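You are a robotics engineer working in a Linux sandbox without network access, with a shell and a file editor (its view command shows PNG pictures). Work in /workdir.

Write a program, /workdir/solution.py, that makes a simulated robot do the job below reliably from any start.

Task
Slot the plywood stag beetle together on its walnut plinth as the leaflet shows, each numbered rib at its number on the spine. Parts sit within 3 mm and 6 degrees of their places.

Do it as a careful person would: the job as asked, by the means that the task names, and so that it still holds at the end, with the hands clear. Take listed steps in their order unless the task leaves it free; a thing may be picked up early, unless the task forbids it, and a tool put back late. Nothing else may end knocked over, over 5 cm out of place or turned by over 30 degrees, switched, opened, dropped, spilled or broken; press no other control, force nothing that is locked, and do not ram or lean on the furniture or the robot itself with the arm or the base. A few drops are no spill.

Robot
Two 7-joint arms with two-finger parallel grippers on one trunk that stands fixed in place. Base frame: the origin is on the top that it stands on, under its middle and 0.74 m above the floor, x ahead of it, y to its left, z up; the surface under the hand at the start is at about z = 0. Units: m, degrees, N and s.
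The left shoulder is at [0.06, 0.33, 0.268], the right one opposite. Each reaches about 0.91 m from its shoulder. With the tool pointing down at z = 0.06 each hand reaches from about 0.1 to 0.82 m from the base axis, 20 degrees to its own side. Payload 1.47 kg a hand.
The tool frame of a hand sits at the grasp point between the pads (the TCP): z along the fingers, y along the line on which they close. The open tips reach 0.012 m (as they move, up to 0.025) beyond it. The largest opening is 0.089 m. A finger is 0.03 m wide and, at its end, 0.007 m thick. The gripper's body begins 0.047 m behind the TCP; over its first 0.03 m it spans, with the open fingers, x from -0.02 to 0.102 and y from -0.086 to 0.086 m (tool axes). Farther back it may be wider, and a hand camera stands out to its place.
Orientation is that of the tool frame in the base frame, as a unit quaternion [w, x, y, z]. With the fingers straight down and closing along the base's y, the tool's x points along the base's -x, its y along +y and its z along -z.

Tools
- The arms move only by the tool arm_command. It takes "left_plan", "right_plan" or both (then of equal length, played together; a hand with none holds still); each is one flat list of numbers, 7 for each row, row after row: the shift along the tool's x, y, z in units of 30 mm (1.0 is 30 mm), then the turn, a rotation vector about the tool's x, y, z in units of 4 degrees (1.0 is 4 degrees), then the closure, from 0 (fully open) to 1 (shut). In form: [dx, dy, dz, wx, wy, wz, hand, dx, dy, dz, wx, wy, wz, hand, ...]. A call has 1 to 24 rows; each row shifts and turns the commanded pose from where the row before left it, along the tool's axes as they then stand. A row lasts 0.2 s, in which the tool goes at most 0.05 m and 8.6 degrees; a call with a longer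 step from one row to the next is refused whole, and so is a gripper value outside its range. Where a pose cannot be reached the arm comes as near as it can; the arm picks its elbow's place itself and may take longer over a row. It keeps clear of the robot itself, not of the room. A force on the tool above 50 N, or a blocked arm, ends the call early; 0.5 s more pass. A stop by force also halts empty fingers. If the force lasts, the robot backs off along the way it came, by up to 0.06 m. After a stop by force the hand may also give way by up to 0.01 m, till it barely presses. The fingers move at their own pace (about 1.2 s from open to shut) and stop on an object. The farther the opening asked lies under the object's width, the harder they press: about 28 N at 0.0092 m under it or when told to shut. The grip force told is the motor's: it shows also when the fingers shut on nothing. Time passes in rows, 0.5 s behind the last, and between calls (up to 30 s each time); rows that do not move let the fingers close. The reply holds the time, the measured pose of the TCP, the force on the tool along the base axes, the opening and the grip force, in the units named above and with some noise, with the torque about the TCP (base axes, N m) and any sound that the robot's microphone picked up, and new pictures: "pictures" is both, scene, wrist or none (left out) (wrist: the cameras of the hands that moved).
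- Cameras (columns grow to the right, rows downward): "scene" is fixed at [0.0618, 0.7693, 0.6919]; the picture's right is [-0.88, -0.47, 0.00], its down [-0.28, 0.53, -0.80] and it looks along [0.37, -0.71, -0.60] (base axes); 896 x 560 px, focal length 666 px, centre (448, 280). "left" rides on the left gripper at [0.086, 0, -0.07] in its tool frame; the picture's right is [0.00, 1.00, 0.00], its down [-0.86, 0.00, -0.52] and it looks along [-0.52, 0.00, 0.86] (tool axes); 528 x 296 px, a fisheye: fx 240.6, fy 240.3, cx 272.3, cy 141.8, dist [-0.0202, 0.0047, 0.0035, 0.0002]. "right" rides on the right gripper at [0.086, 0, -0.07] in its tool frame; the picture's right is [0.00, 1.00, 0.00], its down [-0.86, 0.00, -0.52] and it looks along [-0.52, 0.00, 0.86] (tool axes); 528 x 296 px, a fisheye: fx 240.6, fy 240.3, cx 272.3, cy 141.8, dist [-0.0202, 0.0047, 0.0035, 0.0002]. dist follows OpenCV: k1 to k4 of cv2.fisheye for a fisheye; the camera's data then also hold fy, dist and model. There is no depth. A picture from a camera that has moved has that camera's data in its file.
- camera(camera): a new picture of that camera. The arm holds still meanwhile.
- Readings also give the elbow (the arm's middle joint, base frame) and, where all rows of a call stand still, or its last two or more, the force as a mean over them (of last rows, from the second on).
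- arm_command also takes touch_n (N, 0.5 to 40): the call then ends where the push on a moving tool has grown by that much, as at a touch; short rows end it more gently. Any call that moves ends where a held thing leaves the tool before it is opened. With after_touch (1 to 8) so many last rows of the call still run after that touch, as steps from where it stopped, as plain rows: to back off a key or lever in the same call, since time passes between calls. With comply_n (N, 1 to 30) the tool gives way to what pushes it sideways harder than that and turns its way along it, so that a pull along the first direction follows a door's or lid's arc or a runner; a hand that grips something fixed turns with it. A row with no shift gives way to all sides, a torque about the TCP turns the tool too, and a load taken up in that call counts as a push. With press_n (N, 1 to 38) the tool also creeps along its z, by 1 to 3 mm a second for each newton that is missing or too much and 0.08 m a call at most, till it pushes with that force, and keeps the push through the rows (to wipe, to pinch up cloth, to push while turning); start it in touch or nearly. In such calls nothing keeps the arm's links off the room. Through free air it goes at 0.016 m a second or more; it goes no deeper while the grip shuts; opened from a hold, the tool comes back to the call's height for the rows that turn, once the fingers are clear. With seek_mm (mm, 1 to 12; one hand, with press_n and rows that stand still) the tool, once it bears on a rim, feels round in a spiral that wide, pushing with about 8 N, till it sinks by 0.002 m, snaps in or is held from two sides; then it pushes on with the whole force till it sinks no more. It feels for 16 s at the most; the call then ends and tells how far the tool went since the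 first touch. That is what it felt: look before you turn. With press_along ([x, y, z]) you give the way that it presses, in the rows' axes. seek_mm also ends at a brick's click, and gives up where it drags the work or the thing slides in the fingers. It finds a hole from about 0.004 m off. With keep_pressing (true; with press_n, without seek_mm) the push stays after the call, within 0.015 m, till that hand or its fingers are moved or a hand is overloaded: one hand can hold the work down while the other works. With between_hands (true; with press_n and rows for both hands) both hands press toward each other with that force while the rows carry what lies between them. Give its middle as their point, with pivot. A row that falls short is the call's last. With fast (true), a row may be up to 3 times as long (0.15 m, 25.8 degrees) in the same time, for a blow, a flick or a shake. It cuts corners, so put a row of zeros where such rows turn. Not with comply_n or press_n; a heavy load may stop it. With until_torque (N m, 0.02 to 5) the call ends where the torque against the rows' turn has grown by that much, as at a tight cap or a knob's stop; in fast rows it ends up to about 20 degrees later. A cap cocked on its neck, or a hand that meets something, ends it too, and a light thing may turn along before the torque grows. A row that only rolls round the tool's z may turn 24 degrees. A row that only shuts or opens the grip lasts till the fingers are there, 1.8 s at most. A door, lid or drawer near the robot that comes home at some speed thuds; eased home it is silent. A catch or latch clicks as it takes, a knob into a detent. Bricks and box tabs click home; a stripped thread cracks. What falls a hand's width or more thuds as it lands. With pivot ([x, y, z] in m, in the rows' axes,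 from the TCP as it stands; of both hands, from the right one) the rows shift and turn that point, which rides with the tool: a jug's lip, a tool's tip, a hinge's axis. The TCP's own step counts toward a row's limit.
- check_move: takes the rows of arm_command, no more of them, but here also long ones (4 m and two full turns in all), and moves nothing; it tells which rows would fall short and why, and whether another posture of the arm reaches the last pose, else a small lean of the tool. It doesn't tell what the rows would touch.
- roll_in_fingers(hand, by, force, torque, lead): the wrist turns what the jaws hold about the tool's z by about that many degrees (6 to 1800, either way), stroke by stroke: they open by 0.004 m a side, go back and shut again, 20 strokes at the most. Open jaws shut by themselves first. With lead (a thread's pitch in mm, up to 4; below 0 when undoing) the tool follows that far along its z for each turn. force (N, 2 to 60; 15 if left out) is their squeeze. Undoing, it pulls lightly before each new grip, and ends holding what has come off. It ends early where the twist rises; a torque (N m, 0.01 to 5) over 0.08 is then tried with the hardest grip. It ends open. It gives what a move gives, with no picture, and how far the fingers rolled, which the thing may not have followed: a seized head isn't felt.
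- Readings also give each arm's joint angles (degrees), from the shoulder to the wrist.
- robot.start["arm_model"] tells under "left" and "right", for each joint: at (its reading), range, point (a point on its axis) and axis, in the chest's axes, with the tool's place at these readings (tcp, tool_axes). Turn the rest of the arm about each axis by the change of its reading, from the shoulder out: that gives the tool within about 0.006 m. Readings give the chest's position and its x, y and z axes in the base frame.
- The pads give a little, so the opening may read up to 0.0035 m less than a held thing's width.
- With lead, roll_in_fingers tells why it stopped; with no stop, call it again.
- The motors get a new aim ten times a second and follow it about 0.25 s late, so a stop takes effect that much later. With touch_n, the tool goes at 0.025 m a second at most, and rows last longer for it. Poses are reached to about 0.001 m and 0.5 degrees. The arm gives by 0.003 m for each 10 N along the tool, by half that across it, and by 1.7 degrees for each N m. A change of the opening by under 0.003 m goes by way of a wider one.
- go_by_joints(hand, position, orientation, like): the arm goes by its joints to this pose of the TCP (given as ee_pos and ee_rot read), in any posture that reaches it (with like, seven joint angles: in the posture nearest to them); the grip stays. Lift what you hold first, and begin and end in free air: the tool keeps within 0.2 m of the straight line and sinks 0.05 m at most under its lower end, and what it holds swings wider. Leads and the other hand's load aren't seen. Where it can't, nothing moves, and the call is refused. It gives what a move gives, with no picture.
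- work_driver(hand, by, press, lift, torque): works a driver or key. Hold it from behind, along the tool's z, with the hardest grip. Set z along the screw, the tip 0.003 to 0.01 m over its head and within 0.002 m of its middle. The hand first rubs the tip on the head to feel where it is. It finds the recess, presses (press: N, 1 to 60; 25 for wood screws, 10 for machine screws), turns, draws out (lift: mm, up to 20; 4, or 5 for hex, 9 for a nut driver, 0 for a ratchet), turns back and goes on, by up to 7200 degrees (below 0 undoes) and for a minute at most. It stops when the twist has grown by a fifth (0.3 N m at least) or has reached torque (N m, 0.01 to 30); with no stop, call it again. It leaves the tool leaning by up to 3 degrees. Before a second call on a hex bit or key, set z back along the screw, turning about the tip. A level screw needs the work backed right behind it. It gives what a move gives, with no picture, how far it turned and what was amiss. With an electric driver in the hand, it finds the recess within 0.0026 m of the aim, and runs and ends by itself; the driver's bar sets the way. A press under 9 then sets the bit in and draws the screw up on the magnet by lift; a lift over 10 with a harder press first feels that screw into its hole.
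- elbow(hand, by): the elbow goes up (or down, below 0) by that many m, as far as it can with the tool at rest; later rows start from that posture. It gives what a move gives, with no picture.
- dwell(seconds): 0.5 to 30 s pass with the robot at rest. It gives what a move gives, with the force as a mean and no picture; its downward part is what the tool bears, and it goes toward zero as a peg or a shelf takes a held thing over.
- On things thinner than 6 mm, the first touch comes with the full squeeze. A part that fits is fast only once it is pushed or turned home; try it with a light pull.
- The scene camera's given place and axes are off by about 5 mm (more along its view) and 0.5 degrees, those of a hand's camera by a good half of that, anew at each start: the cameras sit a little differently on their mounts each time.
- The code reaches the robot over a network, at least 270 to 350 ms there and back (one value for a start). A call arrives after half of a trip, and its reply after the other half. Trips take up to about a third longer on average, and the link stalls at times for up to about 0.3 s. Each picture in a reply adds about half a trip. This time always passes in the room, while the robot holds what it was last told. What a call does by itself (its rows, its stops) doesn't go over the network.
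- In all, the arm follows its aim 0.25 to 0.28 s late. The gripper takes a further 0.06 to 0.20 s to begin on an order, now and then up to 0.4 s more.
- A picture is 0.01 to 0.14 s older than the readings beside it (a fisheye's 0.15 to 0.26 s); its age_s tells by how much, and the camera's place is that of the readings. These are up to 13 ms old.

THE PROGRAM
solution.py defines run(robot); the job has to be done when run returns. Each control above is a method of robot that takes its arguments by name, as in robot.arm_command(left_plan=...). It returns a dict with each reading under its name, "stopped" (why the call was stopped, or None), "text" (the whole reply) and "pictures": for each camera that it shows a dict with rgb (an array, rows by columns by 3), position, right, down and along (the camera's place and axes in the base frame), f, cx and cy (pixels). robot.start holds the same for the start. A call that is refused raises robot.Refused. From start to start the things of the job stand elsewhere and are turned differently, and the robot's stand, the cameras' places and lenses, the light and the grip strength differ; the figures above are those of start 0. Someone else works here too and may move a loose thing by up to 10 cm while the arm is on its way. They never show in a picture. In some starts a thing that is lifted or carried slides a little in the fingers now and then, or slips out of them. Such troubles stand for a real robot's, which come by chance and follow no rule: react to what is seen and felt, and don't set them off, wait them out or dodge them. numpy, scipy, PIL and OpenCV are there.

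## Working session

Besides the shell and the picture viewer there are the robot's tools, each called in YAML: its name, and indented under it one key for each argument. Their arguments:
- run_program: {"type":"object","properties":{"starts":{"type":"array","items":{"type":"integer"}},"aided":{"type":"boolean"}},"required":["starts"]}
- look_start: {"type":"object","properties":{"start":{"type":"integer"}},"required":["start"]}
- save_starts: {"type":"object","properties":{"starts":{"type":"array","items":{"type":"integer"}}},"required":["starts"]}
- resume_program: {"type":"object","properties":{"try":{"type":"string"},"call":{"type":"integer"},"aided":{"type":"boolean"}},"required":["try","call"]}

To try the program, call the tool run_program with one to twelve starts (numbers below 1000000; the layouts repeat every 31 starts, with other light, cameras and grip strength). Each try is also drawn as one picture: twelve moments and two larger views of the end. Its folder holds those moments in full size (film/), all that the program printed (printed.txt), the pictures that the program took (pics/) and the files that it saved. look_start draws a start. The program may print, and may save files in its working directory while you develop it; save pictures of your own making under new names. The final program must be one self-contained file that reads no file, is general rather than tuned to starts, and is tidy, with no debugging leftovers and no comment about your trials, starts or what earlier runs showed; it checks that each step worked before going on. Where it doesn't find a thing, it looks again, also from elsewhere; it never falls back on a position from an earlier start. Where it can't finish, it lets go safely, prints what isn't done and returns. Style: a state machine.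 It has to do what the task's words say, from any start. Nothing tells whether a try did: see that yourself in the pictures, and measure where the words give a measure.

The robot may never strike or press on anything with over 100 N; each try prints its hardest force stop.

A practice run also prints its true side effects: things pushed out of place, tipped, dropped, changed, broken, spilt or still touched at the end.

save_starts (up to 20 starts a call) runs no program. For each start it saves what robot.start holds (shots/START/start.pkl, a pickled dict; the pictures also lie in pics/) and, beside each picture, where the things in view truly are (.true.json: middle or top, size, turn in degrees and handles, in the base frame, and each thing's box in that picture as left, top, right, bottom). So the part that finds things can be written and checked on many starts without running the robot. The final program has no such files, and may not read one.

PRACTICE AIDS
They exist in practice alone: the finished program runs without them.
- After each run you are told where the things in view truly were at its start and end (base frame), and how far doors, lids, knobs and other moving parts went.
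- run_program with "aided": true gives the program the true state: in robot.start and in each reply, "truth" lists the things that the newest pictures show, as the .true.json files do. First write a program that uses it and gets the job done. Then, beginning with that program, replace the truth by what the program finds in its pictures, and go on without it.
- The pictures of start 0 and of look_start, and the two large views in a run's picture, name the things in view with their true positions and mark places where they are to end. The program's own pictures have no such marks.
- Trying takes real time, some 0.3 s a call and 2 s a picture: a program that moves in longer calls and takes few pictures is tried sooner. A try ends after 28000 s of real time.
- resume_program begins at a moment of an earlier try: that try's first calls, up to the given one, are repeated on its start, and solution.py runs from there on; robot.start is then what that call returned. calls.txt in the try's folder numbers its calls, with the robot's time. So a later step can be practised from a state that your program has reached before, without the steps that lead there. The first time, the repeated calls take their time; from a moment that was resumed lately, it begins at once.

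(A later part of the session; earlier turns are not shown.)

```bash
cd /workdir; cat src/a_head.py src/b_shapes.py src/c_kit.py
```

```text
"""Slots the plywood stag beetle together on its plinth, in the leaflet's order.

Every thing is found by fitting its known shape to the hand cameras' pictures. Each part is picked,
checked in the fingers, pressed home under force control and looked at again before the next one.
Lengths are millimetres, angles degrees, poses 4x4 matrices in the base frame.
"""
import itertools
import math
from collections import Counter, namedtuple
from contextlib import contextmanager, suppress
from functools import lru_cache, partial

import cv2
import numpy as np
from scipy.spatial.transform import Rotation


# ---------------------------------------------------------------- poses

def shift(x=0.0, y=0.0, z=0.0):
    pose = np.eye(4)
    pose[:3, 3] = x, y, z
    return pose


def turn(x=0.0, y=0.0, z=0.0):
    """The pose of a rotation vector."""
    pose = np.eye(4)
    pose[:3, :3] = cv2.Rodrigues(np.radians([x, y, z]))[0]
    return pose


def inverse(pose):
    return np.linalg.inv(pose)


def apply(pose, points):
    return np.asarray(points, float) @ pose[:3, :3].T + pose[:3, 3]


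def rotation_vector(pose):
    return Rotation.from_matrix(pose[:3, :3]).as_rotvec(degrees=True)


def separation(a, b):
    """Distance and angle between two poses."""
    between = inverse(a) @ b
    return np.linalg.norm(between[:3, 3]), np.linalg.norm(rotation_vector(between))


def heading(pose):
    return math.degrees(math.atan2(pose[1, 0], pose[0, 0]))


def unit(vectors):
    return vectors / (np.linalg.norm(vectors, axis=-1, keepdims=True) + 1e-12)


def sin(angle):
    return math.sin(math.radians(angle))


def cos(angle):
    return math.cos(math.radians(angle))


def wrap(angle):
    return (angle + 180) % 360 - 180


DOWN = turn(y=180)
FEET = (60, 330), (60, -330)   # where the arms stand


# ---------------------------------------------------------------- solids

TABLE, PAPER, WALNUT, UNKNOWN = (135, 142, 145), (190, 182, 168), (85, 52, 30), (235, 235, 235)
PLY, SHADED_PLY, BURNT = (205, 170, 120), (135, 102, 55), (42, 22, 6)
RED, BLACK, GREY, YELLOW = (70, 20, 5), (33, 20, 8), (55, 45, 38), (190, 135, 15)


class Prism:
    """Closed loops (an outline and its holes) in the xy plane of a frame, extruded along its z."""

    def __init__(self, loops, thickness, frame, face, rim, spacing=3.0):
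        self.loops = [np.array(loop, float) for loop in loops]
        self.half, self.frame, self.face, self.rim = thickness / 2, frame, face, rim
        self.start = np.vstack(self.loops)
        self.side = np.vstack([np.roll(loop, -1, 0) - loop for loop in self.loops])
        self.low = np.r_[self.start.min(0), -self.half]
        self.high = np.r_[self.start.max(0), self.half]
        self.spacing = spacing

    def edges(self):
        """Points along the edges through the corners and around both faces, with the edges' directions."""
        points = [(*corner, w * self.half) for corner in self.start for w in (-0.4, 0.4)]
        tangents = [(0, 0, 1)] * len(points)
        for start, side in zip(self.start, self.side):
            length = np.linalg.norm(side)
            count = max(round(length / self.spacing), int(length > 1.5))
            for k in range(count):
                for w in (-self.half, self.half):
                    points.append((*(start + side * (k + 0.5) / count), w))
                    tangents.append((*side / length, 0))
        return apply(self.frame, points), np.array(tangents) @ self.frame[:3, :3].T

    def outline(self, count):
        """Points of the outline, in such an order that the first few lie all around it, with the outward normals."""
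        corners = self.loops[0]
        sides = self.side[:len(corners)]
        ends = np.linalg.norm(sides, axis=1).cumsum()
        along = (0.618 * np.arange(count) + 0.01) % 1 * ends[-1]
        k = np.searchsorted(ends, along)
        points = corners[k] + sides[k] + unit(sides[k]) * (along - ends[k])[:, None]
        normals = unit(sides[k])[:, ::-1] * (1, -1) * np.sign(cv2.contourArea(np.float32(corners), True))
        return np.float32(points), np.float32(normals)

    def cast(self, origin, rays):
        """For rays in the prism's frame: which of them hit, how far away, and whether on a face."""
        with np.errstate(divide="ignore", invalid="ignore"):
            a, b = (self.low - 0.01 - origin) / rays, (self.high + 0.01 - origin) / rays
            enter, leave = np.maximum(np.minimum(a, b).max(1), 0), np.maximum(a, b).min(1)
            index = np.flatnonzero(enter < leave)
            flat, enter, leave = rays[index, :2], enter[index], leave[index]
            offset = self.start - origin[:2]
            cross = flat @ (self.side[:, ::-1] * (1, -1)).T
            along = flat @ (offset[:, ::-1] * (-1, 1)).T / cross
            depth = (offset[:, 0] * self.side[:, 1] - offset[:, 1] * self.side[:, 0]) / cross
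        crossing = (along >= 0) & (along < 1) & (depth > enter[:, None])
        on_face = crossing.sum(1) % 2 == 1
        depth = np.where(on_face, enter, np.where(crossing, depth, np.inf).min(1))
        hit = depth < leave
        return index[hit], depth[hit], on_face[hit]


class Ball:
    """A sphere that can stand among a thing's prisms."""

    def __init__(self, radius, frame, colour):
        self.radius, self.frame, self.face, self.rim = radius, frame, colour, colour
        self.low, self.high = np.full(3, -radius), np.full(3, radius)

    def edges(self):
        return apply(self.frame, [(0, 0, self.radius)]), self.frame[None, :3, 0]

    def cast(self, origin, rays):
        square = (rays @ origin) ** 2 - origin @ origin + self.radius ** 2
        index = np.flatnonzero(square > 0)
        return index, -rays[index] @ origin - np.sqrt(square[index]), index >= 0


class Thing:
    """A rigid body of prisms, placed relative to what carries it (None: the table)."""

    glossy = False   # then only its hue tells where its edges are

    def __init__(self, name, prisms):
        self.name, self.prisms = name, prisms
        self.parent, self.local = None, None
        self.points, self.tangents = (np.vstack(column) for column in zip(*(p.edges() for p in prisms)))
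        self.low, self.high = self.points.min(0), self.points.max(0)
        self.middle = (self.low + self.high) / 2
        self.radius = np.linalg.norm(self.high - self.middle) + 1

    @property
    def pose(self):
        return self.local if self.parent is None else self.parent.pose @ self.local

    @property
    def known(self):
        return self.local is not None and (self.parent is None or self.parent.known)

    @property
    def held(self):
        return self.parent is not None and not isinstance(self.parent, Thing)

    @property
    def root(self):
        """The lowest thing of the stack that this one belongs to."""
        return self.parent.root if isinstance(self.parent, Thing) else self

    @property
    def centre(self):
        return apply(self.pose, self.middle)

    def contour(self, viewer):
        """Points, with directions, where a viewer at this place in the thing's frame may see an edge."""
        return self.points, self.tangents

    def attach(self, parent, pose):
        self.parent = parent
        self.local = pose if parent is None else inverse(parent.pose) @ pose


def rectangle(x, y, length, width, radius=0.0):
    corners = []
    for quarter, (sx, sy) in enumerate(((1, 1), (-1, 1), (-1, -1), (1, -1))):
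        for angle in np.radians(90 * quarter + np.linspace(0, 90, 4 if radius else 1)):
            corners.append((x + sx * (length / 2 - radius) + radius * math.cos(angle),
                            y + sy * (width / 2 - radius) + radius * math.sin(angle)))
    return corners


def circle(x, y, radius):
    angles = np.linspace(0, 2 * math.pi, int(4 * radius), endpoint=False)
    return np.c_[x + radius * np.cos(angles), y + radius * np.sin(angles)]


def dome(width, height, base):
    angles = np.radians(np.linspace(180, 0, 21))
    return np.c_[width / 2 * np.cos(angles), base + (height - base) * np.sin(angles)]


def mirrored(half):
    """A line symmetric about x = 0, from its half at positive x."""
    return [(-x, y) for x, y in half[::-1]] + list(half)


def notched(line, notches):
    """Cuts slots, each (x, floor), into a line that runs toward positive x."""
    line = np.array(line, float)
    for x, floor in notches:
        a, b = x - 3.15, x + 3.15
        rim_a, rim_b = np.interp((a, b), *line.T)
        slot = (a, rim_a), (a, floor), (b, floor), (b, rim_b)
        line = np.vstack([line[line[:, 0] < a], slot, line[line[:, 0] > b]])
    return line


def upright(bottom, top, face, rim):
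    """A standing sheet of plywood between two lines: x along it, y through it, z up."""
    return [Prism([np.vstack([bottom, np.array(top)[::-1]])], 6, turn(x=90), face, rim)]


def lying(loops, low, high, face, rim, spacing=3.0):
    return Prism(loops, high - low, shift(z=(low + high) / 2), face, rim, spacing)


def tip_reach(gap):
    """How far the finger tips reach beyond the TCP at an opening."""
    return math.sqrt(55 ** 2 - (gap / 2 - 9) ** 2) - 30


@lru_cache(None)
def hand_boxes(gap):
    """The hand as boxes (low corner, high corner) in the tool frame, at an opening."""
    inner, tip = gap / 2, tip_reach(gap)
    finger = [((-16, inner, tip - 7), (16, inner + 7, tip)),
              ((-16, inner, tip - 38), (16, inner + 11, tip - 7)),
              ((-19, inner, tip - 53), (19, inner + 22, tip - 38)),
              ((-20, inner / 2, -80), (20, min(inner + 49, 86), tip - 53))]
    other = [((low[0], -high[1], low[2]), (high[0], -low[1], high[2])) for low, high in finger]
    body = [((-20, -45, -77), (20, 45, -47)), ((-38, -52, -160), (38, 52, -77)),
            ((-60, -25, -120), (-38, 25, -85)), ((38, -16, -150), (106, 16, -72))]
    return np.array(finger + other + body, float)


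# ---------------------------------------------------------------- the kit

Grasp = namedtuple("Grasp", "tool width cost")   # the tool's pose in the part's frame

SPINE = shift(5, 0, 46)   # the spine's place on the plinth
ACROSS = turn(z=90)
RACK_FLOOR = 6
LIGHTLY = 1.5   # newtons; much more ahead of the front legs would lever the tail out of the plinth
LEANS = range(-60, 61, 15)

# name: place along the plinth, foot from the middle, place in the rack
ARCHES = {"wide": (-72, 52, (63, 98)), "medium": (-6, 46, (-63, 102)), "narrow": (65, 40, (63, 58))}
# number: place along the spine, width, height, depth of the slot, place in the rack
RIBS = {1: (-110, 44, 32, 13, (-63, -68)), 2: (-88, 68, 40, 17, (63, -62)),
        3: (-66, 84, 47, 20, (-63, 0)), 4: (-44, 94, 51, 22, (-63, 68)),
        5: (-22, 100, 53, 24, (63, 18)), 6: (0, 88, 51, 22, (-63, 34)),
        7: (26, 78, 44, 19, (63, -22)), 8: (48, 62, 40, 17, (-63, -34))}


class Seat(namedtuple("Seat", "base place stroke snug force", defaults=[0, 7])):
    """A place for a part on a base.

    The part slides down into it by a stroke, the last of which is snug, and may be pushed with this force.
    """

    @property
    def pose(self):
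        return self.base.pose @ self.place


class Part(Thing):
    """A piece of the model: where a rack holds it, its seat in the model, how it may be held."""

    def __init__(self, name, prisms, rack, place, goal, grasps, symmetry=180):
        super().__init__(name, prisms)
        self.parent, self.local, self.goal, self.grasps = rack, place, goal, grasps
        self.turns = [turn(z=angle) for angle in range(0, 360, symmetry)]   # that leave it looking the same
        self.stands = []   # seats in which it can be set down for a new grasp
        self.haunts = [Seat(rack, place, 10)] if rack else []   # seats in which to look for it first
        self.spare_grasps = []   # for when it has fallen
        self.last_spot, self.done = None, False

    def sit(self, seat):
        self.parent, self.local, self.done = seat.base, seat.place, seat is self.goal

    def lose(self):
        self.last_spot = self.centre[:2] if self.known else self.last_spot
        self.parent, self.local, self.done = None, None, False

    def found_loose(self, pose):
        """Takes note of where the part lies. One that belongs flat, like the head, is the same either side up."""
        over = self.high[2] == 6 and pose[2, 2] < 0
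        self.attach(None, pose @ shift(z=6) @ turn(x=180) if over else pose)
        if pose[2, 2] < 0.99 or pose[2, 3] > 3 or self.haunts:
            self.grasps, self.spare_grasps = self.grasps + self.spare_grasps, []

    def distance(self, a, b):
        """How far any bit of the part moves between two poses, apart from turns that leave it the same."""
        ends = self.points[::9]
        return min(np.linalg.norm(apply(a @ symmetry, ends) - apply(b, ends), axis=1).max() for symmetry in self.turns)


def grasp(x, z, lean=0, cost=0.0, width=6, frame=np.eye(4)):
    """A grasp from above with the middle of the finger tips at (x, z), leaning toward positive x."""
    tool = frame @ shift(x, 0, z) @ turn(y=lean) @ DOWN @ shift(z=-tip_reach(width))
    return Grasp(tool, width, cost + abs(lean) / 10)


def corner_grasp(x, z, lean, width=6, frame=np.eye(4)):
    """A leaning grasp with the lower corner of the finger tips at (x, z)."""
    return grasp(x - math.copysign(16 * cos(lean), lean), z + 16 * abs(sin(lean)), lean, 0, width, frame)


def beside_slot(z, floor, cost=0.0):
    """Grasps that leave the middle of a cross piece free for the spine."""
    return [grasp(side * (5 + 16 * cos(lean)), max(z, floor + 2 + 16 * sin(lean)), side * lean, cost)
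            for side in (1, -1) for lean in range(0, 61, 15)]


def edge_grasps(sheet, x):
    """Grasps across the height of a sheet that lies on either face."""
    strip = sheet.points[np.abs(sheet.points[:, 0] - x) < 15.5, 2]
    return [grasp(x, -1.7, 0, 4, round(np.ptp(strip)), shift(z=strip.min() + np.ptp(strip) / 2) @ turn(x=angle))
            for angle in (90, -90)]


def face_grasps(sheet):
    """Grasps from all around on the outermost bits of a sheet."""
    grasps = []
    for lean in range(0, 361 // len(sheet.turns) + 1, 30):
        x, _, z = sheet.points[np.argmax(sheet.points @ (sin(lean) + 0.05, 0, cos(lean)))]
        grasps.append(grasp(x - 13 * sin(lean), z - 13 * cos(lean), lean)._replace(cost=7))
    return grasps


def make_plinth():
    holes = [rectangle(x, side * foot, 6.3, 10.3) for x, foot, _ in ARCHES.values() for side in (1, -1)]
    holes.append(rectangle(-5, -63, 40.3, 6.3))
    return Thing("plinth", [lying([rectangle(0, 0, 228, 154, 8)], 0, 12, BLACK, BLACK, 10),
                            lying([rectangle(0, 0, 220, 146, 8), *holes], 12, 24, WALNUT, BURNT, 6)])


class Rack(Thing):
    """A board with slots, each (x, y, length). Blurred by shadows, these are drawn but not used as edges."""

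    def __init__(self, name, slots):
        outline = rectangle(0, 0, 260, 250, 10)
        super().__init__(name, [lying([outline], 0, 16, PLY, BURNT, 6)])
        holes = [rectangle(x, y, length + 0.6, 6.4) for x, y, length in slots]
        self.prisms, self.slots = [lying([outline, *holes], 0, 16, PLY, BURNT)], slots

    def stands(self, part):
        foot = np.ptp(part.points[part.points[:, 2] < 10, 0])
        return [Seat(self, shift(x, y, RACK_FLOOR), 10) for x, y, length in self.slots if length > foot - 0.5]


def make_leaflet():
    """The board that leans back from its foot, which runs along y."""
    return Thing("leaflet", [Prism([rectangle(152, 0, 304, 424)], 3, turn(y=-61), PAPER, PAPER, 12)])


def make_extinguisher():
    """The room that the fire extinguisher takes past the table's far right corner, from the table's middle."""
    return Thing("fire extinguisher", [lying([rectangle(665, -875, 200, 600)], 0, 480, UNKNOWN, UNKNOWN, 100)])


def make_arch(name, rack, plinth):
    x, foot, seat = ARCHES[name]
    under = [(16, 34), (16, 41.5), (foot - 11.5, 49), (foot - 5, 19), (foot - 5, 0), (foot + 5, 0)]
    over = [(16, 58), (16, 50.5), (foot - 11, 58.7), (foot - 4.7, 56), (foot + 5, 17.5)]
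    top = mirrored([(3.15, 46), (3.15, 58), *over])
    return Part(name + " leg arch", upright(mirrored(under), top, BLACK, BLACK), rack, shift(*seat, RACK_FLOOR),
                Seat(plinth, shift(x, 0, 12) @ ACROSS, 12, 8, 10), [grasp(0, 37, lean) for lean in LEANS])


def make_spine(rack, plinth):
    bottom = [(-127, 28), (-113, 11), (-91, 0), (91, 0), (126, 33)]
    top = [(-122, 41), (-114, 47), (-107, 52), (-92, 57), (-85, 60), (-70, 64.5), (-63, 67), (-48, 69.5),
           (-41, 71), (-26, 72.5), (-19, 72.5), (-4, 71), (4, 70), (12, 65), (16, 63), (30, 63), (44, 61),
           (51, 58), (58, 56), (62, 46), (81.9, 46), (82, 66), (110, 66), (110.1, 46), (126, 46)]
    bottom = notched(bottom, [(x - SPINE[0, 3], 12) for x, _, _ in ARCHES.values()])
    top = notched(top, [(x, 26 + depth) for x, _, _, depth, _ in RIBS.values()] + [(72, 34), (96, 59)])
    return Part("spine", upright(bottom, top, SHADED_PLY, BURNT), rack, shift(2, 100, RACK_FLOOR),
                Seat(plinth, SPINE, 24, 8, 10), [grasp(-8, 44, lean) for lean in LEANS], 360)


def make_rib(number, rack, spine):
    x, width, height, depth, seat = RIBS[number]
    bottom = notched([(-width / 2, 0), (width / 2, 0)], [(0, depth)])
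    top = notched(dome(width, height, 3.5), [(-20, 21), (20, 21)] if 2 <= number <= 5 else [])
    colour = RED if number <= 6 else BLACK
    return Part(f"rib {number}", upright(bottom, top, colour, colour), rack, shift(*seat, RACK_FLOOR),
                Seat(spine, shift(x, 0, 26) @ ACROSS, height - 4, depth - 4, 7 if number > 1 else 3.5),
                beside_slot(max(height - 27, 14.5), 10))


def make_neck(spine):
    bottom = notched(mirrored([(14, 0), (24, 12)]), [(0, 12)])
    return Part("neck", upright(bottom, mirrored([(24, 24)]), SHADED_PLY, BURNT), None, None,
                Seat(spine, shift(72, 0, 22) @ ACROSS, 24, 8, 6), beside_slot(9, 0) + beside_slot(13, 10, 3))


def make_rail(side, rack, spine):
    bottom = notched([(-45, 0), (45, 0)], [(x, 6) for x in (-33, -11, 11, 33)])
    grasps = [grasp(-11, 33), grasp(-24, 30, -19), corner_grasp(5, 29.5, 15), corner_grasp(1.5, 28, 30),
              corner_grasp(-2, 28.5, 45), corner_grasp(-2, 28.5, -45)]
    return Part(f"{'left' if side > 0 else 'right'} wing rail", upright(bottom, dome(90, 40, 7), SHADED_PLY, BURNT),
                rack, shift(-62 * side, 55, RACK_FLOOR), Seat(spine, shift(-55, 20 * side, 41.7), 34, 3), grasps)


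def make_head(rack, spine):
    half = [(-32, 19), (-29.5, 24.5), (-24, 27), (27, 27), (32, 25.5), (35, 22), (52, 29), (74, 25.5), (88, 11),
            (88, 5), (81, 5), (70.5, 18), (66.5, 18.5), (63.5, 11.5), (60, 11.5), (55, 20.5), (52, 20.5), (36, 13)]
    outline = half + [(x, -y) for x, y in half[::-1]]
    holes = [rectangle(0, 0, 28.3, 6.3), circle(24, 15, 2.7), circle(24, -15, 2.7)]
    return Part("head", [lying([outline, *holes], 0, 6, GREY, BLACK)], rack, shift(-58, -72, 26),
                Seat(spine, shift(96, 0, 46), 20, 16.5, LIGHTLY), [grasp(12, -3, lean, width=54) for lean in LEANS], 360)


class Eye(Part):
    """A domed bead on a stem."""

    glossy = True

    def __init__(self, side, head):
        solids = [lying([circle(0, 0, 2.5)], 0, 5, YELLOW, YELLOW), lying([circle(0, 0, 6.3)], 5, 13.2, YELLOW, YELLOW),
                  Ball(6.3, shift(z=13.2), YELLOW)]
        grasps = [grasp(x, 8, 0, x / 8, 13, ACROSS) for x in (0, 7, 10.5)]
        grasps += [corner_grasp(x, 6.8, lean, 13, ACROSS) for x, lean in ((6, 15), (3, 30), (1, 45), (-4.5, 90))]
        grasps.append(grasp(-4.5, -12, 90, 0, 5, ACROSS))   # by the stem, to pass it to the other hand
        super().__init__(f"{'left' if side > 0 else 'right'} eye", solids, None, None,
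                         Seat(head, shift(24, 15 * side, 1), 5, 2.5, LIGHTLY), grasps, 10)
        self.rests = [np.eye(4), *(turn(z=angle) @ shift(0, 12, 6.5) @ turn(x=90) for angle in range(0, 360, 15))]

    def contour(self, viewer):
        sight = unit(viewer - (0, 0, 13.2))
        side = unit(np.cross((0, 0, 1), sight))
        normals = circle(0, 0, 6.3) / 6.3 @ (side, np.cross(sight, side))
        normals = normals[normals[:, 2] > 0]
        flanks = [sign * radius * side + (0, 0, z) for sign in (1, -1)
                  for radius, heights in ((2.5, (1, 2.5, 4)), (6.3, (6, 7.5, 9, 10.5, 12))) for z in heights]
        rims = self.points[:, 2] < 6
        return (np.vstack([6.3 * normals + (0, 0, 13.2), flanks, self.points[rims]]),
                np.vstack([np.cross(sight, normals), [(0, 0, 1)] * len(flanks), self.tangents[rims]]))


def make_plate(rack, plinth):
    prisms = upright(mirrored([(20, 0), (20, 12), (38, 12)]), mirrored([(38, 32)]), SHADED_PLY, BURNT)
    grasps = [corner_grasp(x, 14, lean, 76, turn(z=-90)) for x, lean in ((27, 0), (24, 10), (18, 20), (10, 35), (3, 50))]
    return Part("title plate", prisms, rack, shift(-62, 10, RACK_FLOOR),
                Seat(plinth, shift(-5, -63, 12), 12, 8), grasps)


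def make_feeler(rack, spine):
    under = [(13, 0), (13, 4), (29.5, 8), (41, 23), (45, 25), (46.5, 29)]
    over = [(13, 14), (13, 10.3), (26, 13.4), (36.4, 27), (37, 32), (41.5, 33.8), (45, 32)]
    prisms = upright(notched(mirrored(under), [(0, 7)]), mirrored(over), BLACK, BLACK)
    grasps = [grasp(side * 38, 14.5 + lean / 4, side * lean) for side in (1, -1) for lean in (0, 15, 30)]
    return Part("feeler", prisms, rack, shift(63, -102, RACK_FLOOR),
                Seat(spine, shift(96, 0, 52) @ ACROSS, 14, 3.5, LIGHTLY), grasps)


class Kit:
    """All that stands on the table; the parts are listed in the leaflet's order."""

    def __init__(self):
        slots = [(*seat, 2 * foot + 10) for _, foot, seat in ARCHES.values()]
        slots += [(*seat, width) for _, width, _, _, seat in RIBS.values()] + [(63, -102, 64), (-63, -102, 48)]
        ribs = Rack("rack of the ribs", slots)
        rest = Rack("rack of the spine", [(-3, 100, 214), (62, 55, 90), (-62, 55, 90), (-62, 10, 40), (50, 5, 5), (95, 5, 5)])
        self.plinth, self.racks, self.leaflet = make_plinth(), [ribs, rest], make_leaflet()
        self.extinguisher = make_extinguisher()
        self.spine = spine = make_spine(rest, self.plinth)
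        self.neck, self.head = make_neck(spine), make_head(rest, spine)
        self.eyes = [Eye(1, self.head), Eye(-1, self.head)]
        self.arches = [make_arch(name, ribs, self.plinth) for name in ARCHES]
        self.parts = [*self.arches, spine, *(make_rib(number, ribs, spine) for number in RIBS), self.neck,
                      make_rail(1, rest, spine), make_rail(-1, rest, spine), self.head, *self.eyes,
                      make_plate(rest, self.plinth), make_feeler(ribs, spine)]
        for part in set(self.parts) - {self.head, *self.eyes}:
            waists = (0, 40) if part in self.arches else (-45, 35) if part is spine else (0, 17)
            part.spare_grasps = sum((edge_grasps(part, x) for x in waists), face_grasps(part))
            part.stands = ribs.stands(part) + rest.stands(part)
        spine.stands, self.head.stands = [Seat(rest, spine.local, 10)], [Seat(rest, self.head.local, 0)]
        self.head.spare_grasps = [grasp(x, 1.3, 0, 4, 54) for x in (12, -9)]
        for eye in self.eyes:
            eye.stands = [Seat(rest, shift(x, y, 11), 5) for x, y, _ in rest.slots[-2:]]

    def scenery(self):
        return [thing for thing in (self.leaflet, self.extinguisher) if thing.known]

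    def things(self):
        return self.scenery() + [thing for thing in (self.plinth, *self.racks, *self.parts) if thing.known]

    def resting(self, but=None):
        """The things that no hand holds."""
        return [thing for thing in self.things() if not thing.held and thing is not but]

    def todo(self):
        return [part for part in self.parts if not part.done]

    def earlier(self, part):
        """The parts still to be put in before this one."""
        return [other for other in self.parts[:self.parts.index(part)] if not other.done]

    def on(self, carrier):
        return [part for part in self.parts if part.parent is carrier and part.known]

    def stack(self, thing):
        """A thing and all that it carries."""
        return [thing, *(carried for part in self.on(thing) for carried in self.stack(part))]

    def vacant(self, part, seat):
        """Whether a seat is free for a part, and leaves room for a hand at the loose ones."""
        return all(distance_to([other], apply(seat.pose, part.points), np.inf).min() > (5 if other.parent else 30)
                   for other in self.resting(part) if isinstance(other, Part))

    def around(self, part):
        """The parts that hem in a loose one, the nearest first."""
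        gaps = {other: distance_to([other], apply(part.pose, part.points), np.inf).min() for other in self.todo()}
        return [other for other in sorted(gaps, key=gaps.get) if other is not part and gaps[other] < 25 and not part.parent]

    def room_for(self, thing, pose):
        """Whether the table is free for a thing at this pose."""
        others = [other for other in self.resting() if other.root is not thing]
        return distance_to(others, apply(shift(z=12) @ pose, thing.points)).min() > 10

    @contextmanager
    def imagining(self, parts):
        """For the while, takes these parts to be in their places."""
        before = [(part.parent, part.local) for part in parts]
        for part in parts:
            part.parent, part.local = part.goal.base, part.goal.place
        yield
        for part, state in zip(parts, before):
            part.parent, part.local = state
```

```bash
cd /workdir; cat src/f_reach.py src/g_arm.py
```

```text
# ---------------------------------------------------------------- reach and clearance

UPPER_ARM, FOREARM, WRIST = np.array([52.5, 0, 293]), np.array([-77.5, 0, 342.5]), np.array([-76, 0, 246.8])
JOINT_RANGE = np.array([(-175, 175), (-116, 118), (-175, 175), (-3, 179), (-175, 175), (-95, 178), (-175, 175)])
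FARTHEST = 690   # nothing of the robot goes farther ahead than this
# balls (x, y, z, radius) that cover the camera mast, the arm's links, and the hand without its fingers
MAST_BALLS = [(0, 0, z, 64) for z in (0, 40, 80)] + [(22 - 0.22 * z, 0, z, 42) for z in range(120, 760, 30)]
LINK_BALLS = ([(0, 0, 0, 100), (0, 0, 90, 95), (10, 0, 190, 70), (52, 0, 293, 95)],
              [(-60, 0, 70, 85), (-77, 0, 160, 55), (-77, 0, 250, 65), (-77, 0, 342, 70)], [(-76, 0, 20, 55)])
HAND_BALLS = [(0, 0, -165, 45), (-8, 0, -105, 58), (0, 0, -65, 45), (92, 0, -82, 22), (60, 0, -125, 15)]
BEYOND_SHOULDER, BEYOND_ELBOW = np.s_[:, 2:], np.s_[:, 5:]   # of an arm's balls


def spin(angles, i, j):
    """Rotation matrices that turn axis i toward axis j."""
    angles = np.radians(angles)
    matrix = np.zeros(np.shape(angles) + (3, 3))
    matrix[..., 3 - i - j, 3 - i - j] = 1
    matrix[..., i, i] = matrix[..., j, j] = np.cos(angles)
    matrix[..., j, i], matrix[..., i, j] = np.sin(angles), -np.sin(angles)
    return matrix


def about_z(angles):
    return spin(angles, 0, 1)


def about_y(angles):
    return spin(angles, 2, 0)


def within_range(postures):
    return postures[((postures > JOINT_RANGE[:, 0] + 4) & (postures < JOINT_RANGE[:, 1] - 4)).all(1)]


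def wrist_bend(postures):
    """By how much the wrist's joints in these postures differ from where the arm loses a freedom."""
    return np.c_[postures[:, 4] - np.copysign(90, postures[:, 4]), postures[:, 5] + 8]


def outward(pose):
    """The level direction in which a pose lies from the nearest of the robot's posts."""
    return unit(min((pose[:2, 3] - post for post in (*FEET, (0, 0))), key=np.linalg.norm))


def box_distance(points, low, high):
    """Signed distance of points from a box."""
    outside = np.maximum(low - points, points - high)
    return np.linalg.norm(np.maximum(outside, 0), axis=-1) + np.minimum(outside.max(-1), 0)


def distance_to(things, points, floor=0):
    """Distance of points from the boxes around the things, and from a floor this far under the table's top."""
    distances = [box_distance(apply(inverse(thing.pose @ prism.frame), points), prism.low, prism.high)
                 for thing in things for prism in thing.prisms]
    return np.min([points[..., 2] + floor, *distances], axis=0)


def ball_gap(a, b):
    """The least distance between two sets of balls."""
    a, b = a.reshape(-1, 1, 4), b.reshape(1, -1, 4)
    return (np.linalg.norm(a[..., :3] - b[..., :3], axis=-1) - a[..., 3] - b[..., 3]).min()


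@lru_cache(None)
def hand_points(gap):
    """Points on the edges and faces of the hand's boxes."""
    return np.vstack([list(itertools.product(*np.linspace(low, high, 4).T)) for low, high in hand_boxes(gap)])


def hand_distance(tool, gap, points):
    """How near a hand is to the nearest of these points, up to 10 mm."""
    boxes = hand_boxes(round(gap))
    return box_distance(apply(inverse(tool), points)[:, None], boxes[:, 0], boxes[:, 1]).min(initial=10)


def way_out(tool):
    """The direction nearest to straight up in which open fingers slide off what lies between them."""
    return unit((0, 0, 1) - tool[2, 1] * tool[:3, 1])


def hand_clearance(tool, gap, things):
    """How near the hand comes to the things as it sinks to a pose."""
    hand = apply(tool, hand_points(round(gap)))
    things = [thing for thing in things if box_distance(thing.centre, hand.min(0), hand.max(0)) < thing.radius + 10]
    clearance = distance_to([thing for thing in things if not isinstance(thing, Part)], hand).min()
    if clearance < 0:
        return clearance
    points = np.vstack([np.empty((0, 3)), *(apply(thing.pose, thing.points) for thing in things)])
    points = points[((points > hand.min(0) - 10) & (points < hand.max(0) + 10)).all(1)]
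    points = np.vstack([points - rise * way_out(tool) for rise in (0, 10, 25, 45)])
    return min(clearance, hand_distance(tool, gap, points[points[:, 2] > hand[:, 2].min() - 10]))


class Linkage:
    """The kinematics of one arm; side is 1 for the left and -1 for the right."""

    def __init__(self, side):
        self.shoulder = np.array([60, 330 * side, 268])
        self.signs = np.array([-side, 1, -side, 1, -side, 1, -side])
        own, other = FEET[::side]   # the robot keeps a hand much farther from the other arm than from its own
        self.fixtures = np.array([*MAST_BALLS, (*own, 268, 72), (*other, 268, 135),
                                  *((*foot, z, radius) for foot, radius in ((own, 58), (other, 112))
                                    for z in range(0, 300, 40))])

    def frames(self, joints):
        """Origins and axes of the upper arm, the forearm, the wrist and the tool in these postures."""
        q = np.atleast_2d(joints) * self.signs
        upper = about_z(q[:, 0]) @ about_y(q[:, 1]) @ about_z(q[:, 2])
        fore = upper @ about_y(q[:, 3])
        last = fore @ about_z(q[:, 4]) @ about_y(q[:, 5])
        elbow = self.shoulder + upper @ UPPER_ARM
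        wrist = elbow + fore @ FOREARM
        return [(np.broadcast_to(self.shoulder, elbow.shape), upper), (elbow, fore), (wrist, last),
                (wrist + last @ WRIST, last @ about_z(q[:, 6] + 180))]

    def tool(self, joints):
        origins, axes = self.frames(joints)[-1]
        return np.vstack([np.c_[axes[0], origins[0]], (0, 0, 0, 1)])

    def balls(self, joints, hand):
        """Balls that cover the arm in these postures, those of the hand (given in the tool frame) last."""
        links = [np.array(balls, float) for balls in (*LINK_BALLS, hand)]
        centres = np.hstack([origin[:, None] + balls[:, :3] @ axes.transpose(0, 2, 1)
                             for (origin, axes), balls in zip(self.frames(joints), links)])
        return np.dstack([centres, np.broadcast_to(np.vstack(links)[:, 3], centres.shape[:2])])

    def solutions(self, tool):
        """All postures that reach a pose well within the joints' ranges, for each degree of the last joint."""
        q7 = np.arange(-170.0, 171)
        last = tool[:3, :3] @ about_z(-q7 - 180)
        back = np.einsum("nji,nj->ni", last, self.shoulder - tool[:3, 3] + last @ WRIST)
        a, b = np.linalg.norm(UPPER_ARM), np.linalg.norm(FOREARM)
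        found = []
        with np.errstate(invalid="ignore"):
            q4 = np.degrees(np.arccos(((back ** 2).sum(1) - a * a - b * b) / (2 * a * b))
                            + math.atan2(*UPPER_ARM[::2]) - math.atan2(*FOREARM[::2]))
            seen = -(about_y(-q4) @ UPPER_ARM + FOREARM)
            for branch in (1, -1):
                q6 = np.degrees(branch * np.arccos(seen[:, 2] / np.hypot(back[:, 0], back[:, 2]))
                                - np.arctan2(back[:, 0], back[:, 2]))
                turned = np.einsum("nij,nj->ni", about_y(q6), back)
                q5 = np.degrees(np.arctan2(0, seen[:, 0]) - np.arctan2(turned[:, 1], turned[:, 0]))
                upper = last @ about_y(-q6) @ about_z(-q5) @ about_y(-q4)
                for s in (1, -1):
                    first = np.degrees([np.arctan2(s * upper[:, 1, 2], s * upper[:, 0, 2]), s * np.arccos(upper[:, 2, 2]),
                                        np.arctan2(s * upper[:, 2, 1], -s * upper[:, 2, 0])])
                    found.append(np.c_[first.T, q4, wrap(q5), wrap(q6), q7] * self.signs)
            return within_range(np.vstack(found))

    def nearby(self, tool, joints):
        """The posture, if there is one, to which the least changes of the joints lead on the way to a pose."""
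        for _ in range(4):
            origins, axes = self.frames(joints + 0.001 * np.eye(8, 7, -1))[-1]
            errors = np.c_[tool[:3, 3] - origins, 200 * (tool[:3, :3] - axes).reshape(8, 9)]
            joints = joints + 0.001 * np.linalg.lstsq((errors[0] - errors[1:]).T, errors[0], rcond=1e-3)[0]
        return within_range(joints[None][[np.abs(errors[0]).max() < 1]])

    def track(self, start, end, joints):
        """The postures along a straight move without a turn (None if the arm cannot follow it smoothly)."""
        way, postures = (end - start)[:3, 3], [joints]
        for share in np.linspace(0, 1, 1 + math.ceil(np.linalg.norm(way) / 30))[1:]:
            pose = shift(*share * way) @ start
            found = self.nearby(pose, postures[-1])
            found = found if len(found) else self.solutions(pose)
            steps = np.linalg.norm(found - postures[-1], axis=1)
            if steps.min(initial=360) > 30:
                return None
            postures.append(found[steps.argmin()])
        return np.array(postures)

    def ranked(self, tool):
        """A few unlike postures with how awkward they are, the most natural (elbow up, joints mid-range) first."""
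        found = self.solutions(tool)
        found = found[(np.abs(found[:, [0, 2]]) < (140, 50)).all(1)]
        found = found[np.linalg.norm(wrist_bend(found), axis=1) > 28]
        slack = np.minimum(found - JOINT_RANGE[:, 0], JOINT_RANGE[:, 1] - found)
        cost = (found[:, 2] / 15) ** 2 + (found[:, 4] / 110) ** 4 + (np.clip(16 - slack, 0, None) ** 2).sum(1) / 60
        for _ in range(5):
            if len(found):
                best = found[cost.argmin()]
                yield best, cost.min()
                unlike = np.abs(found - best).max(1) > 12
                found, cost = found[unlike], cost[unlike]


# ---------------------------------------------------------------- the arms

ARMS_APART = 30
# to be tried in turn: the height to which the hand rises, the number of tucked postures on its way, their tightness
ROUTES = ([(height, 0, 0) for height in (0, 150, 190, 240, 290)]
          + [(height, count, tight) for height in (190, 290, 0) for count in (1, 2) for tight in (0, 1)])
GIVE = 0.15   # mm by which a hand yields sideways to a newton


class Trouble(Exception):
    """A step did not work out."""


class NoWay(Trouble):
    """An arm cannot get where it is wanted."""


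class Surprise(Trouble):
    """The table is not as it was believed to be."""


class Lost(Surprise):
    """A thing is not where it was believed to be."""

    def __init__(self, thing, how="is not where it was"):
        super().__init__(f"the {thing.name} {how}")
        self.thing = thing


def viewpoint(target, distance, azimuth, elevation):
    """The tool pose from which the camera sees the target along this direction, clear of the fingers."""
    camera = turn(z=azimuth) @ turn(y=elevation - 67) @ DOWN @ CAMERA_MOUNT
    camera[:3, 3] = apply(shift(*target) @ turn(z=azimuth) @ turn(y=elevation), (-distance, 0, 0))
    return camera @ inverse(CAMERA_MOUNT)


def tucked(joints, tight):
    """A posture like this one, with the hand upright and high, in the middle of the reach or nearer."""
    shoulder, elbow, bend = (-40, 135, 85) if tight else (-15, 125, 70)
    wrist = (math.copysign(165, joints[4]), -bend) if abs(joints[4]) > 115 else (0, bend)
    return np.array([np.clip(joints[0] + joints[2], -100, 100), shoulder, 0, elbow, *wrist, joints[6]])


def direct(swing):
    """Whether the TCP keeps near enough to the straight line for the robot to take this very swing."""
    track = swing[:, -1, :3]
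    stray = np.linalg.norm(track - np.linspace(track[0], track[-1], len(track)), axis=1).max()
    return stray < 170 and track[:, 2].min() > min(track[0, 2], track[-1, 2]) - 40


class Camera:
    """Where a hand camera sits on its hand."""

    def __init__(self, arm):
        self.parent, self.local, self.middle = arm, CAMERA_MOUNT, np.zeros(3)


class Arm:
    known = True

    def __init__(self, robot, kit, name):
        self.robot, self.kit, self.name = robot, kit, name
        self.side = 1 if name == "left" else -1
        self.linkage, self.camera, self.other = Linkage(self.side), Camera(self), None
        self.read(robot.start)
        self.aim, self.closure, self.stopped = self.pose, 0.0, None

    def read(self, reply):
        w, *xyz = reply[self.name + "_ee_rot"]
        self.pose = shift(*1000 * np.array(reply[self.name + "_ee_pos"]))
        self.pose[:3, :3] = Rotation.from_quat([*xyz, w]).as_matrix()
        self.joints = np.array(reply[self.name + "_joint angles"])
        self.gap = 1000 * reply[self.name + "_grip_width"]
        self.force = np.array(reply.get(self.name + "_mean force") or reply[self.name + "_force"])

    def call(self, control, **arguments):
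        reply = getattr(self.robot, control)(**arguments)
        self.read(reply)
        self.other.read(reply)
        self.stopped = reply["stopped"]
        if self.stopped:
            self.aim = self.pose
        for arm in (self, self.other):
            if self.kit.on(arm) and arm.gap < 2.5:
                self.aim = self.pose
                raise Lost(self.kit.on(arm)[0], "has left the fingers")
        return reply

    # ---- moves by rows

    def follow(self, poses, **options):
        """One row to each pose. Returns the last reply."""
        for first in range(0, len(poses), 24):
            plan = []
            for pose in poses[first:first + 24]:
                step = inverse(self.aim) @ pose
                plan += [*step[:3, 3] / 30, *rotation_vector(step) / 4, self.closure]
                self.aim = pose
            reply = self.call("arm_command", **{self.name + "_plan": [float(v) for v in plan]}, **options)
            if self.stopped or separation(self.aim, self.pose)[0] > 8:
                self.aim = self.pose
                break
        return reply

    def move(self, *legs, **options):
        """Straight legs, each (pose, mm a row). Returns whether the hand got to their end."""
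        poses = [self.aim]
        for target, pace in legs:
            start = poses[-1]
            distance, angle = separation(start, target)
            rows = max(1, math.ceil(distance / pace), math.ceil(angle / 7))
            way, twist = target[:3, 3] - start[:3, 3], rotation_vector(inverse(start) @ target)
            poses += [shift(*way * k / rows) @ start @ turn(*twist * k / rows) for k in range(1, rows + 1)]
        self.follow(poses[1:], **options)
        return not self.stopped and separation(poses[-1], self.pose)[0] < 8

    def set_gap(self, gap):
        closure = float(np.interp(gap, (0, 5.9, 18.1, 44.1, 61.9, 88.9), (1, 0.93, 0.8, 0.5, 0.3, 0)))
        if closure != self.closure:
            self.closure = closure
            self.follow([self.aim])

    def let_go(self, gap):
        self.set_gap(gap)
        self.move((shift(z=24) @ self.aim, 6), (shift(z=50) @ self.aim, 15))

    def lower(self, target, seat):
        """Feels its way down to a pose, trying harder and a little aside wherever the held part is held up.

        A part that has got into the snug end of its seat is never drawn back, for that would lift the model.
        Returns whether it has got that far.
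        """
        centre, depth, stuck = np.zeros(2), min(seat.stroke, (self.pose - target)[2, 3]), 0
        while stuck < 18:
            snug = depth < seat.snug
            spread = (0.12 if snug else 0.25) * math.sqrt(max(stuck - 1, 0))
            twisted = target @ turn(*spread * sin(100 * stuck) * target[2, :3])
            tried = shift(*centre + spread * about_z(137.5 * stuck)[:2, 0]) @ twisted
            if stuck:
                self.move((shift(z=(self.pose - target)[2, 3] if snug else depth + 2.5) @ tried, 1.5))
            self.move((shift(z=-0.7) @ tried, min(3.5, seat.force) / 3), touch_n=min(3.5 + stuck, seat.force))
            *offset, height = (self.pose - target)[:3, 3]
            if height < min(1.1 + 0.3 * stuck, 2.4):
                return True
            stuck += 1
            if height < depth - 1.5:
                centre, depth, stuck = offset + GIVE * self.force[:2], height, 0
        return depth < seat.snug

    def picture(self):
        picture = self.follow([self.aim], pictures="wrist")["pictures"][self.name]
        axes = np.array([picture["right"], picture["down"], picture["along"]]).T
        self.pose = self.pose.copy()
        self.pose[:3, :3] = Rotation.from_matrix(axes @ CAMERA_MOUNT[:3, :3].T).as_matrix()
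        return View(self, picture, [(arm.pose, arm.gap) for arm in (self, self.other)])

    # ---- free moves

    def balls(self, joints):
        """Balls that cover the arm and what it holds; the last one marks the TCP."""
        hand = HAND_BALLS + [(0, side * (self.gap / 2 + out), z, radius)
                             for side in (1, -1) for out, z, radius in ((4, 8, 19), (20, -38, 28))]
        for part in self.kit.on(self):
            hand += [(*point, 4) for point in apply(part.local, part.points[::12])]
        return self.linkage.balls(joints, hand + [(0, 0, 0, 0)])

    def self_room(self, balls):
        """The least distance of forearm and hand from the robot's fixed parts and the wall."""
        outer = balls[BEYOND_ELBOW]
        return min((FARTHEST - outer[..., 0] - outer[..., 3]).min(), ball_gap(outer, self.linkage.fixtures))

    @staticmethod
    def room(balls, things):
        """The least distance of forearm and hand from the table and the things."""
        outer = balls[BEYOND_ELBOW]
        return (distance_to(things, outer[..., :3]) - outer[..., 3]).min()

    def posture(self, tool, retreat=np.eye(4)):
        """The posture for a pose that allows a shift from there, and how awkward it is (or None and infinity)."""
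        for joints, cost in self.linkage.ranked(tool):
            postures = self.linkage.track(tool, retreat @ tool, joints)
            if postures is not None:
                balls = self.linkage.balls(postures, HAND_BALLS)
                free = min(self.self_room(balls), self.room(balls, self.kit.scenery()))
                if free > 3:
                    return joints, cost + max(25 - free, 0) / 8
        return None, np.inf

    def swing(self, start, end):
        """The balls swept between two postures, and the stops on the way.

        These keep the TCP near straight lines and lead a laden hand around the straight wrist.
        """
        postures = np.linspace(start, end, 3 + int(np.abs(start - end).max() / 3))
        swept, middle = self.balls(postures), (start + end) / 2
        bends = np.linalg.norm(wrist_bend(postures), axis=1)
        if self.kit.on(self) and bends.min() < min(24, bends[0], bends[-1]):
            middle = postures[bends.argmin()]
            middle[4:6] += (50 - bends.min()) * unit(wrist_bend(middle[None])[0])
        elif direct(swept):
            return swept, [end]
        swings, stops = zip(self.swing(start, middle), self.swing(middle, end))
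        return np.vstack(swings), sum(stops, [])

    def climb(self, pose, joints, height):
        """A pose lifted toward a height, slanting away from the robot if need be, and the postures on the way."""
        rise, things = max(height - pose[2, 3], 0), self.kit.resting()
        for slant in (0, 0.5, 1):
            top = shift(*slant * rise * outward(pose), rise) @ pose
            postures = self.linkage.track(pose, top, joints)
            if postures is not None:
                balls = self.balls(postures)
                if (self.self_room(balls) > min(self.self_room(balls[:1]) - 2, 5)
                        and self.room(balls, things) > min(self.room(balls[:1], things) - 5, 8)):
                    return top, postures
        return self.climb(pose, joints, height - 30)

    def routes(self, target, joints):
        """Clear ways: up to a pose, swings through postures, down from a pose. With the balls swept."""
        for height, detours, tight in ROUTES:
            (start, up), (end, down) = self.climb(self.aim, self.joints, height), self.climb(target, joints, height)
            between = ([], [(up[-1] + down[-1]) / 2], [up[-1], down[-1]])[detours]
            postures = [up[-1], *(tucked(posture, tight) for posture in between), down[-1]]
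            swings, stops = zip(*map(self.swing, postures, postures[1:]))
            swung = np.vstack(swings)
            if (self.room(swung, self.kit.resting()) > 8
                    and self.self_room(swung) > min(self.self_room(swung[[0, -1]]) - 2, -3)):
                yield (start, end), sum(stops, []), np.vstack([self.balls(up), swung, self.balls(down)])

    def gap_to(self, swept, joints=None):
        """The distance of this arm's moving links from the balls that the other arm sweeps."""
        return ball_gap(swept, self.balls(self.joints if joints is None else joints)[BEYOND_SHOULDER])

    def go(self, target, joints=None, priority=True):
        """Takes the hand to a pose around all that is known.

        With priority the other arm gives way; where this one hems it in, this one draws back first.
        """
        joints = self.posture(target)[0] if joints is None else joints
        if joints is None:
            raise NoWay(f"the {self.name} arm cannot reach there")
        for _ in range(3):
            apart, wanted = min(ARMS_APART, self.other.gap_to(self.balls(self.joints)) - 5), []
            for ends, stops, swept in self.routes(target, joints):
                if self.other.gap_to(swept) > apart and self.travel(ends, stops, target):
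                    return
                wanted.append(swept)
            if not (priority and wanted):
                break
            if not self.other.make_way(wanted[0]) and not self.make_way(self.other.balls(self.other.joints)):
                break
        raise NoWay(f"the {self.name} arm finds no clear way")

    def travel(self, ends, stops, target):
        """Follows a route. Returns False where the robot will not."""
        if separation(self.aim, ends[0])[0] > 1 and not self.move((ends[0], 30)):
            return False
        for pose, joints in zip([*map(self.linkage.tool, stops[:-1]), ends[1]], stops):
            x, y, z, w = Rotation.from_matrix(pose[:3, :3]).as_quat().tolist()
            try:
                self.call("go_by_joints", hand=self.name, position=(pose[:3, 3] / 1000).tolist(),
                          orientation=[w, x, y, z], like=joints.tolist())
            except self.robot.Refused:
                return False
            if self.stopped:
                raise Surprise(f"the {self.name} arm was stopped: {self.stopped}")
            self.aim = pose
        if separation(self.aim, target)[0] < 1 or self.move((target, 8), touch_n=6):
            return True
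        stopped = self.stopped
        self.move((ends[1], 15))
        if stopped:
            raise Surprise(f"the {self.name} hand met something")
        return False

    def hover(self, stance, priority=True):
        """Goes to where a stance is drawn back to."""
        pose = stance.back @ stance.tool
        self.go(pose, self.linkage.track(stance.tool, pose, stance.joints)[-1], priority)

    def parking(self, azimuth, radius):
        return shift(*self.linkage.shoulder[:2], 330) @ turn(z=azimuth * self.side) @ shift(radius) @ turn(x=180)

    def make_way(self, swept):
        """Parks the arm toward its own side, clear of what the other arm sweeps. Returns whether it could."""
        parks = []
        for azimuth, radius in ((45, 280), (75, 280), (75, 380), (100, 400), (20, 400)):
            pose = self.parking(azimuth, radius)
            joints = next(self.linkage.ranked(pose))[0]
            parks.append((min(self.gap_to(swept, joints), 3 * ARMS_APART), pose, joints))
        try:
            self.go(*max(parks, key=lambda park: park[0])[1:], priority=False)
        except NoWay:
            return False
        return True

    def look(self, target, sights, keep_clear=None):
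        """A picture of a point along the best feasible sight, each (cost, distance, azimuth, elevation).

        With keep_clear, the balls of the other arm at its work, that arm stays where it is.
        """
        options = []
        for cost, *sight in sorted(sights):
            if len(options) > 2 and cost > options[2][0]:
                break
            pose = viewpoint(target, *sight)
            joints, awkward = self.posture(pose)
            if joints is None or self.room(self.balls(joints), self.kit.resting()) < 15:
                continue
            if keep_clear is None or self.gap_to(keep_clear, joints) > ARMS_APART + 5:
                options.append((cost + awkward / 2 + np.abs(joints - self.joints).max() / 100, pose, joints))
                options.sort(key=lambda option: option[0])
        for _, pose, joints in options[:6]:
            try:
                self.go(pose, joints, priority=keep_clear is None)
                return self.picture()
            except NoWay:
                continue
        raise NoWay(f"the {self.name} arm cannot look there")
```

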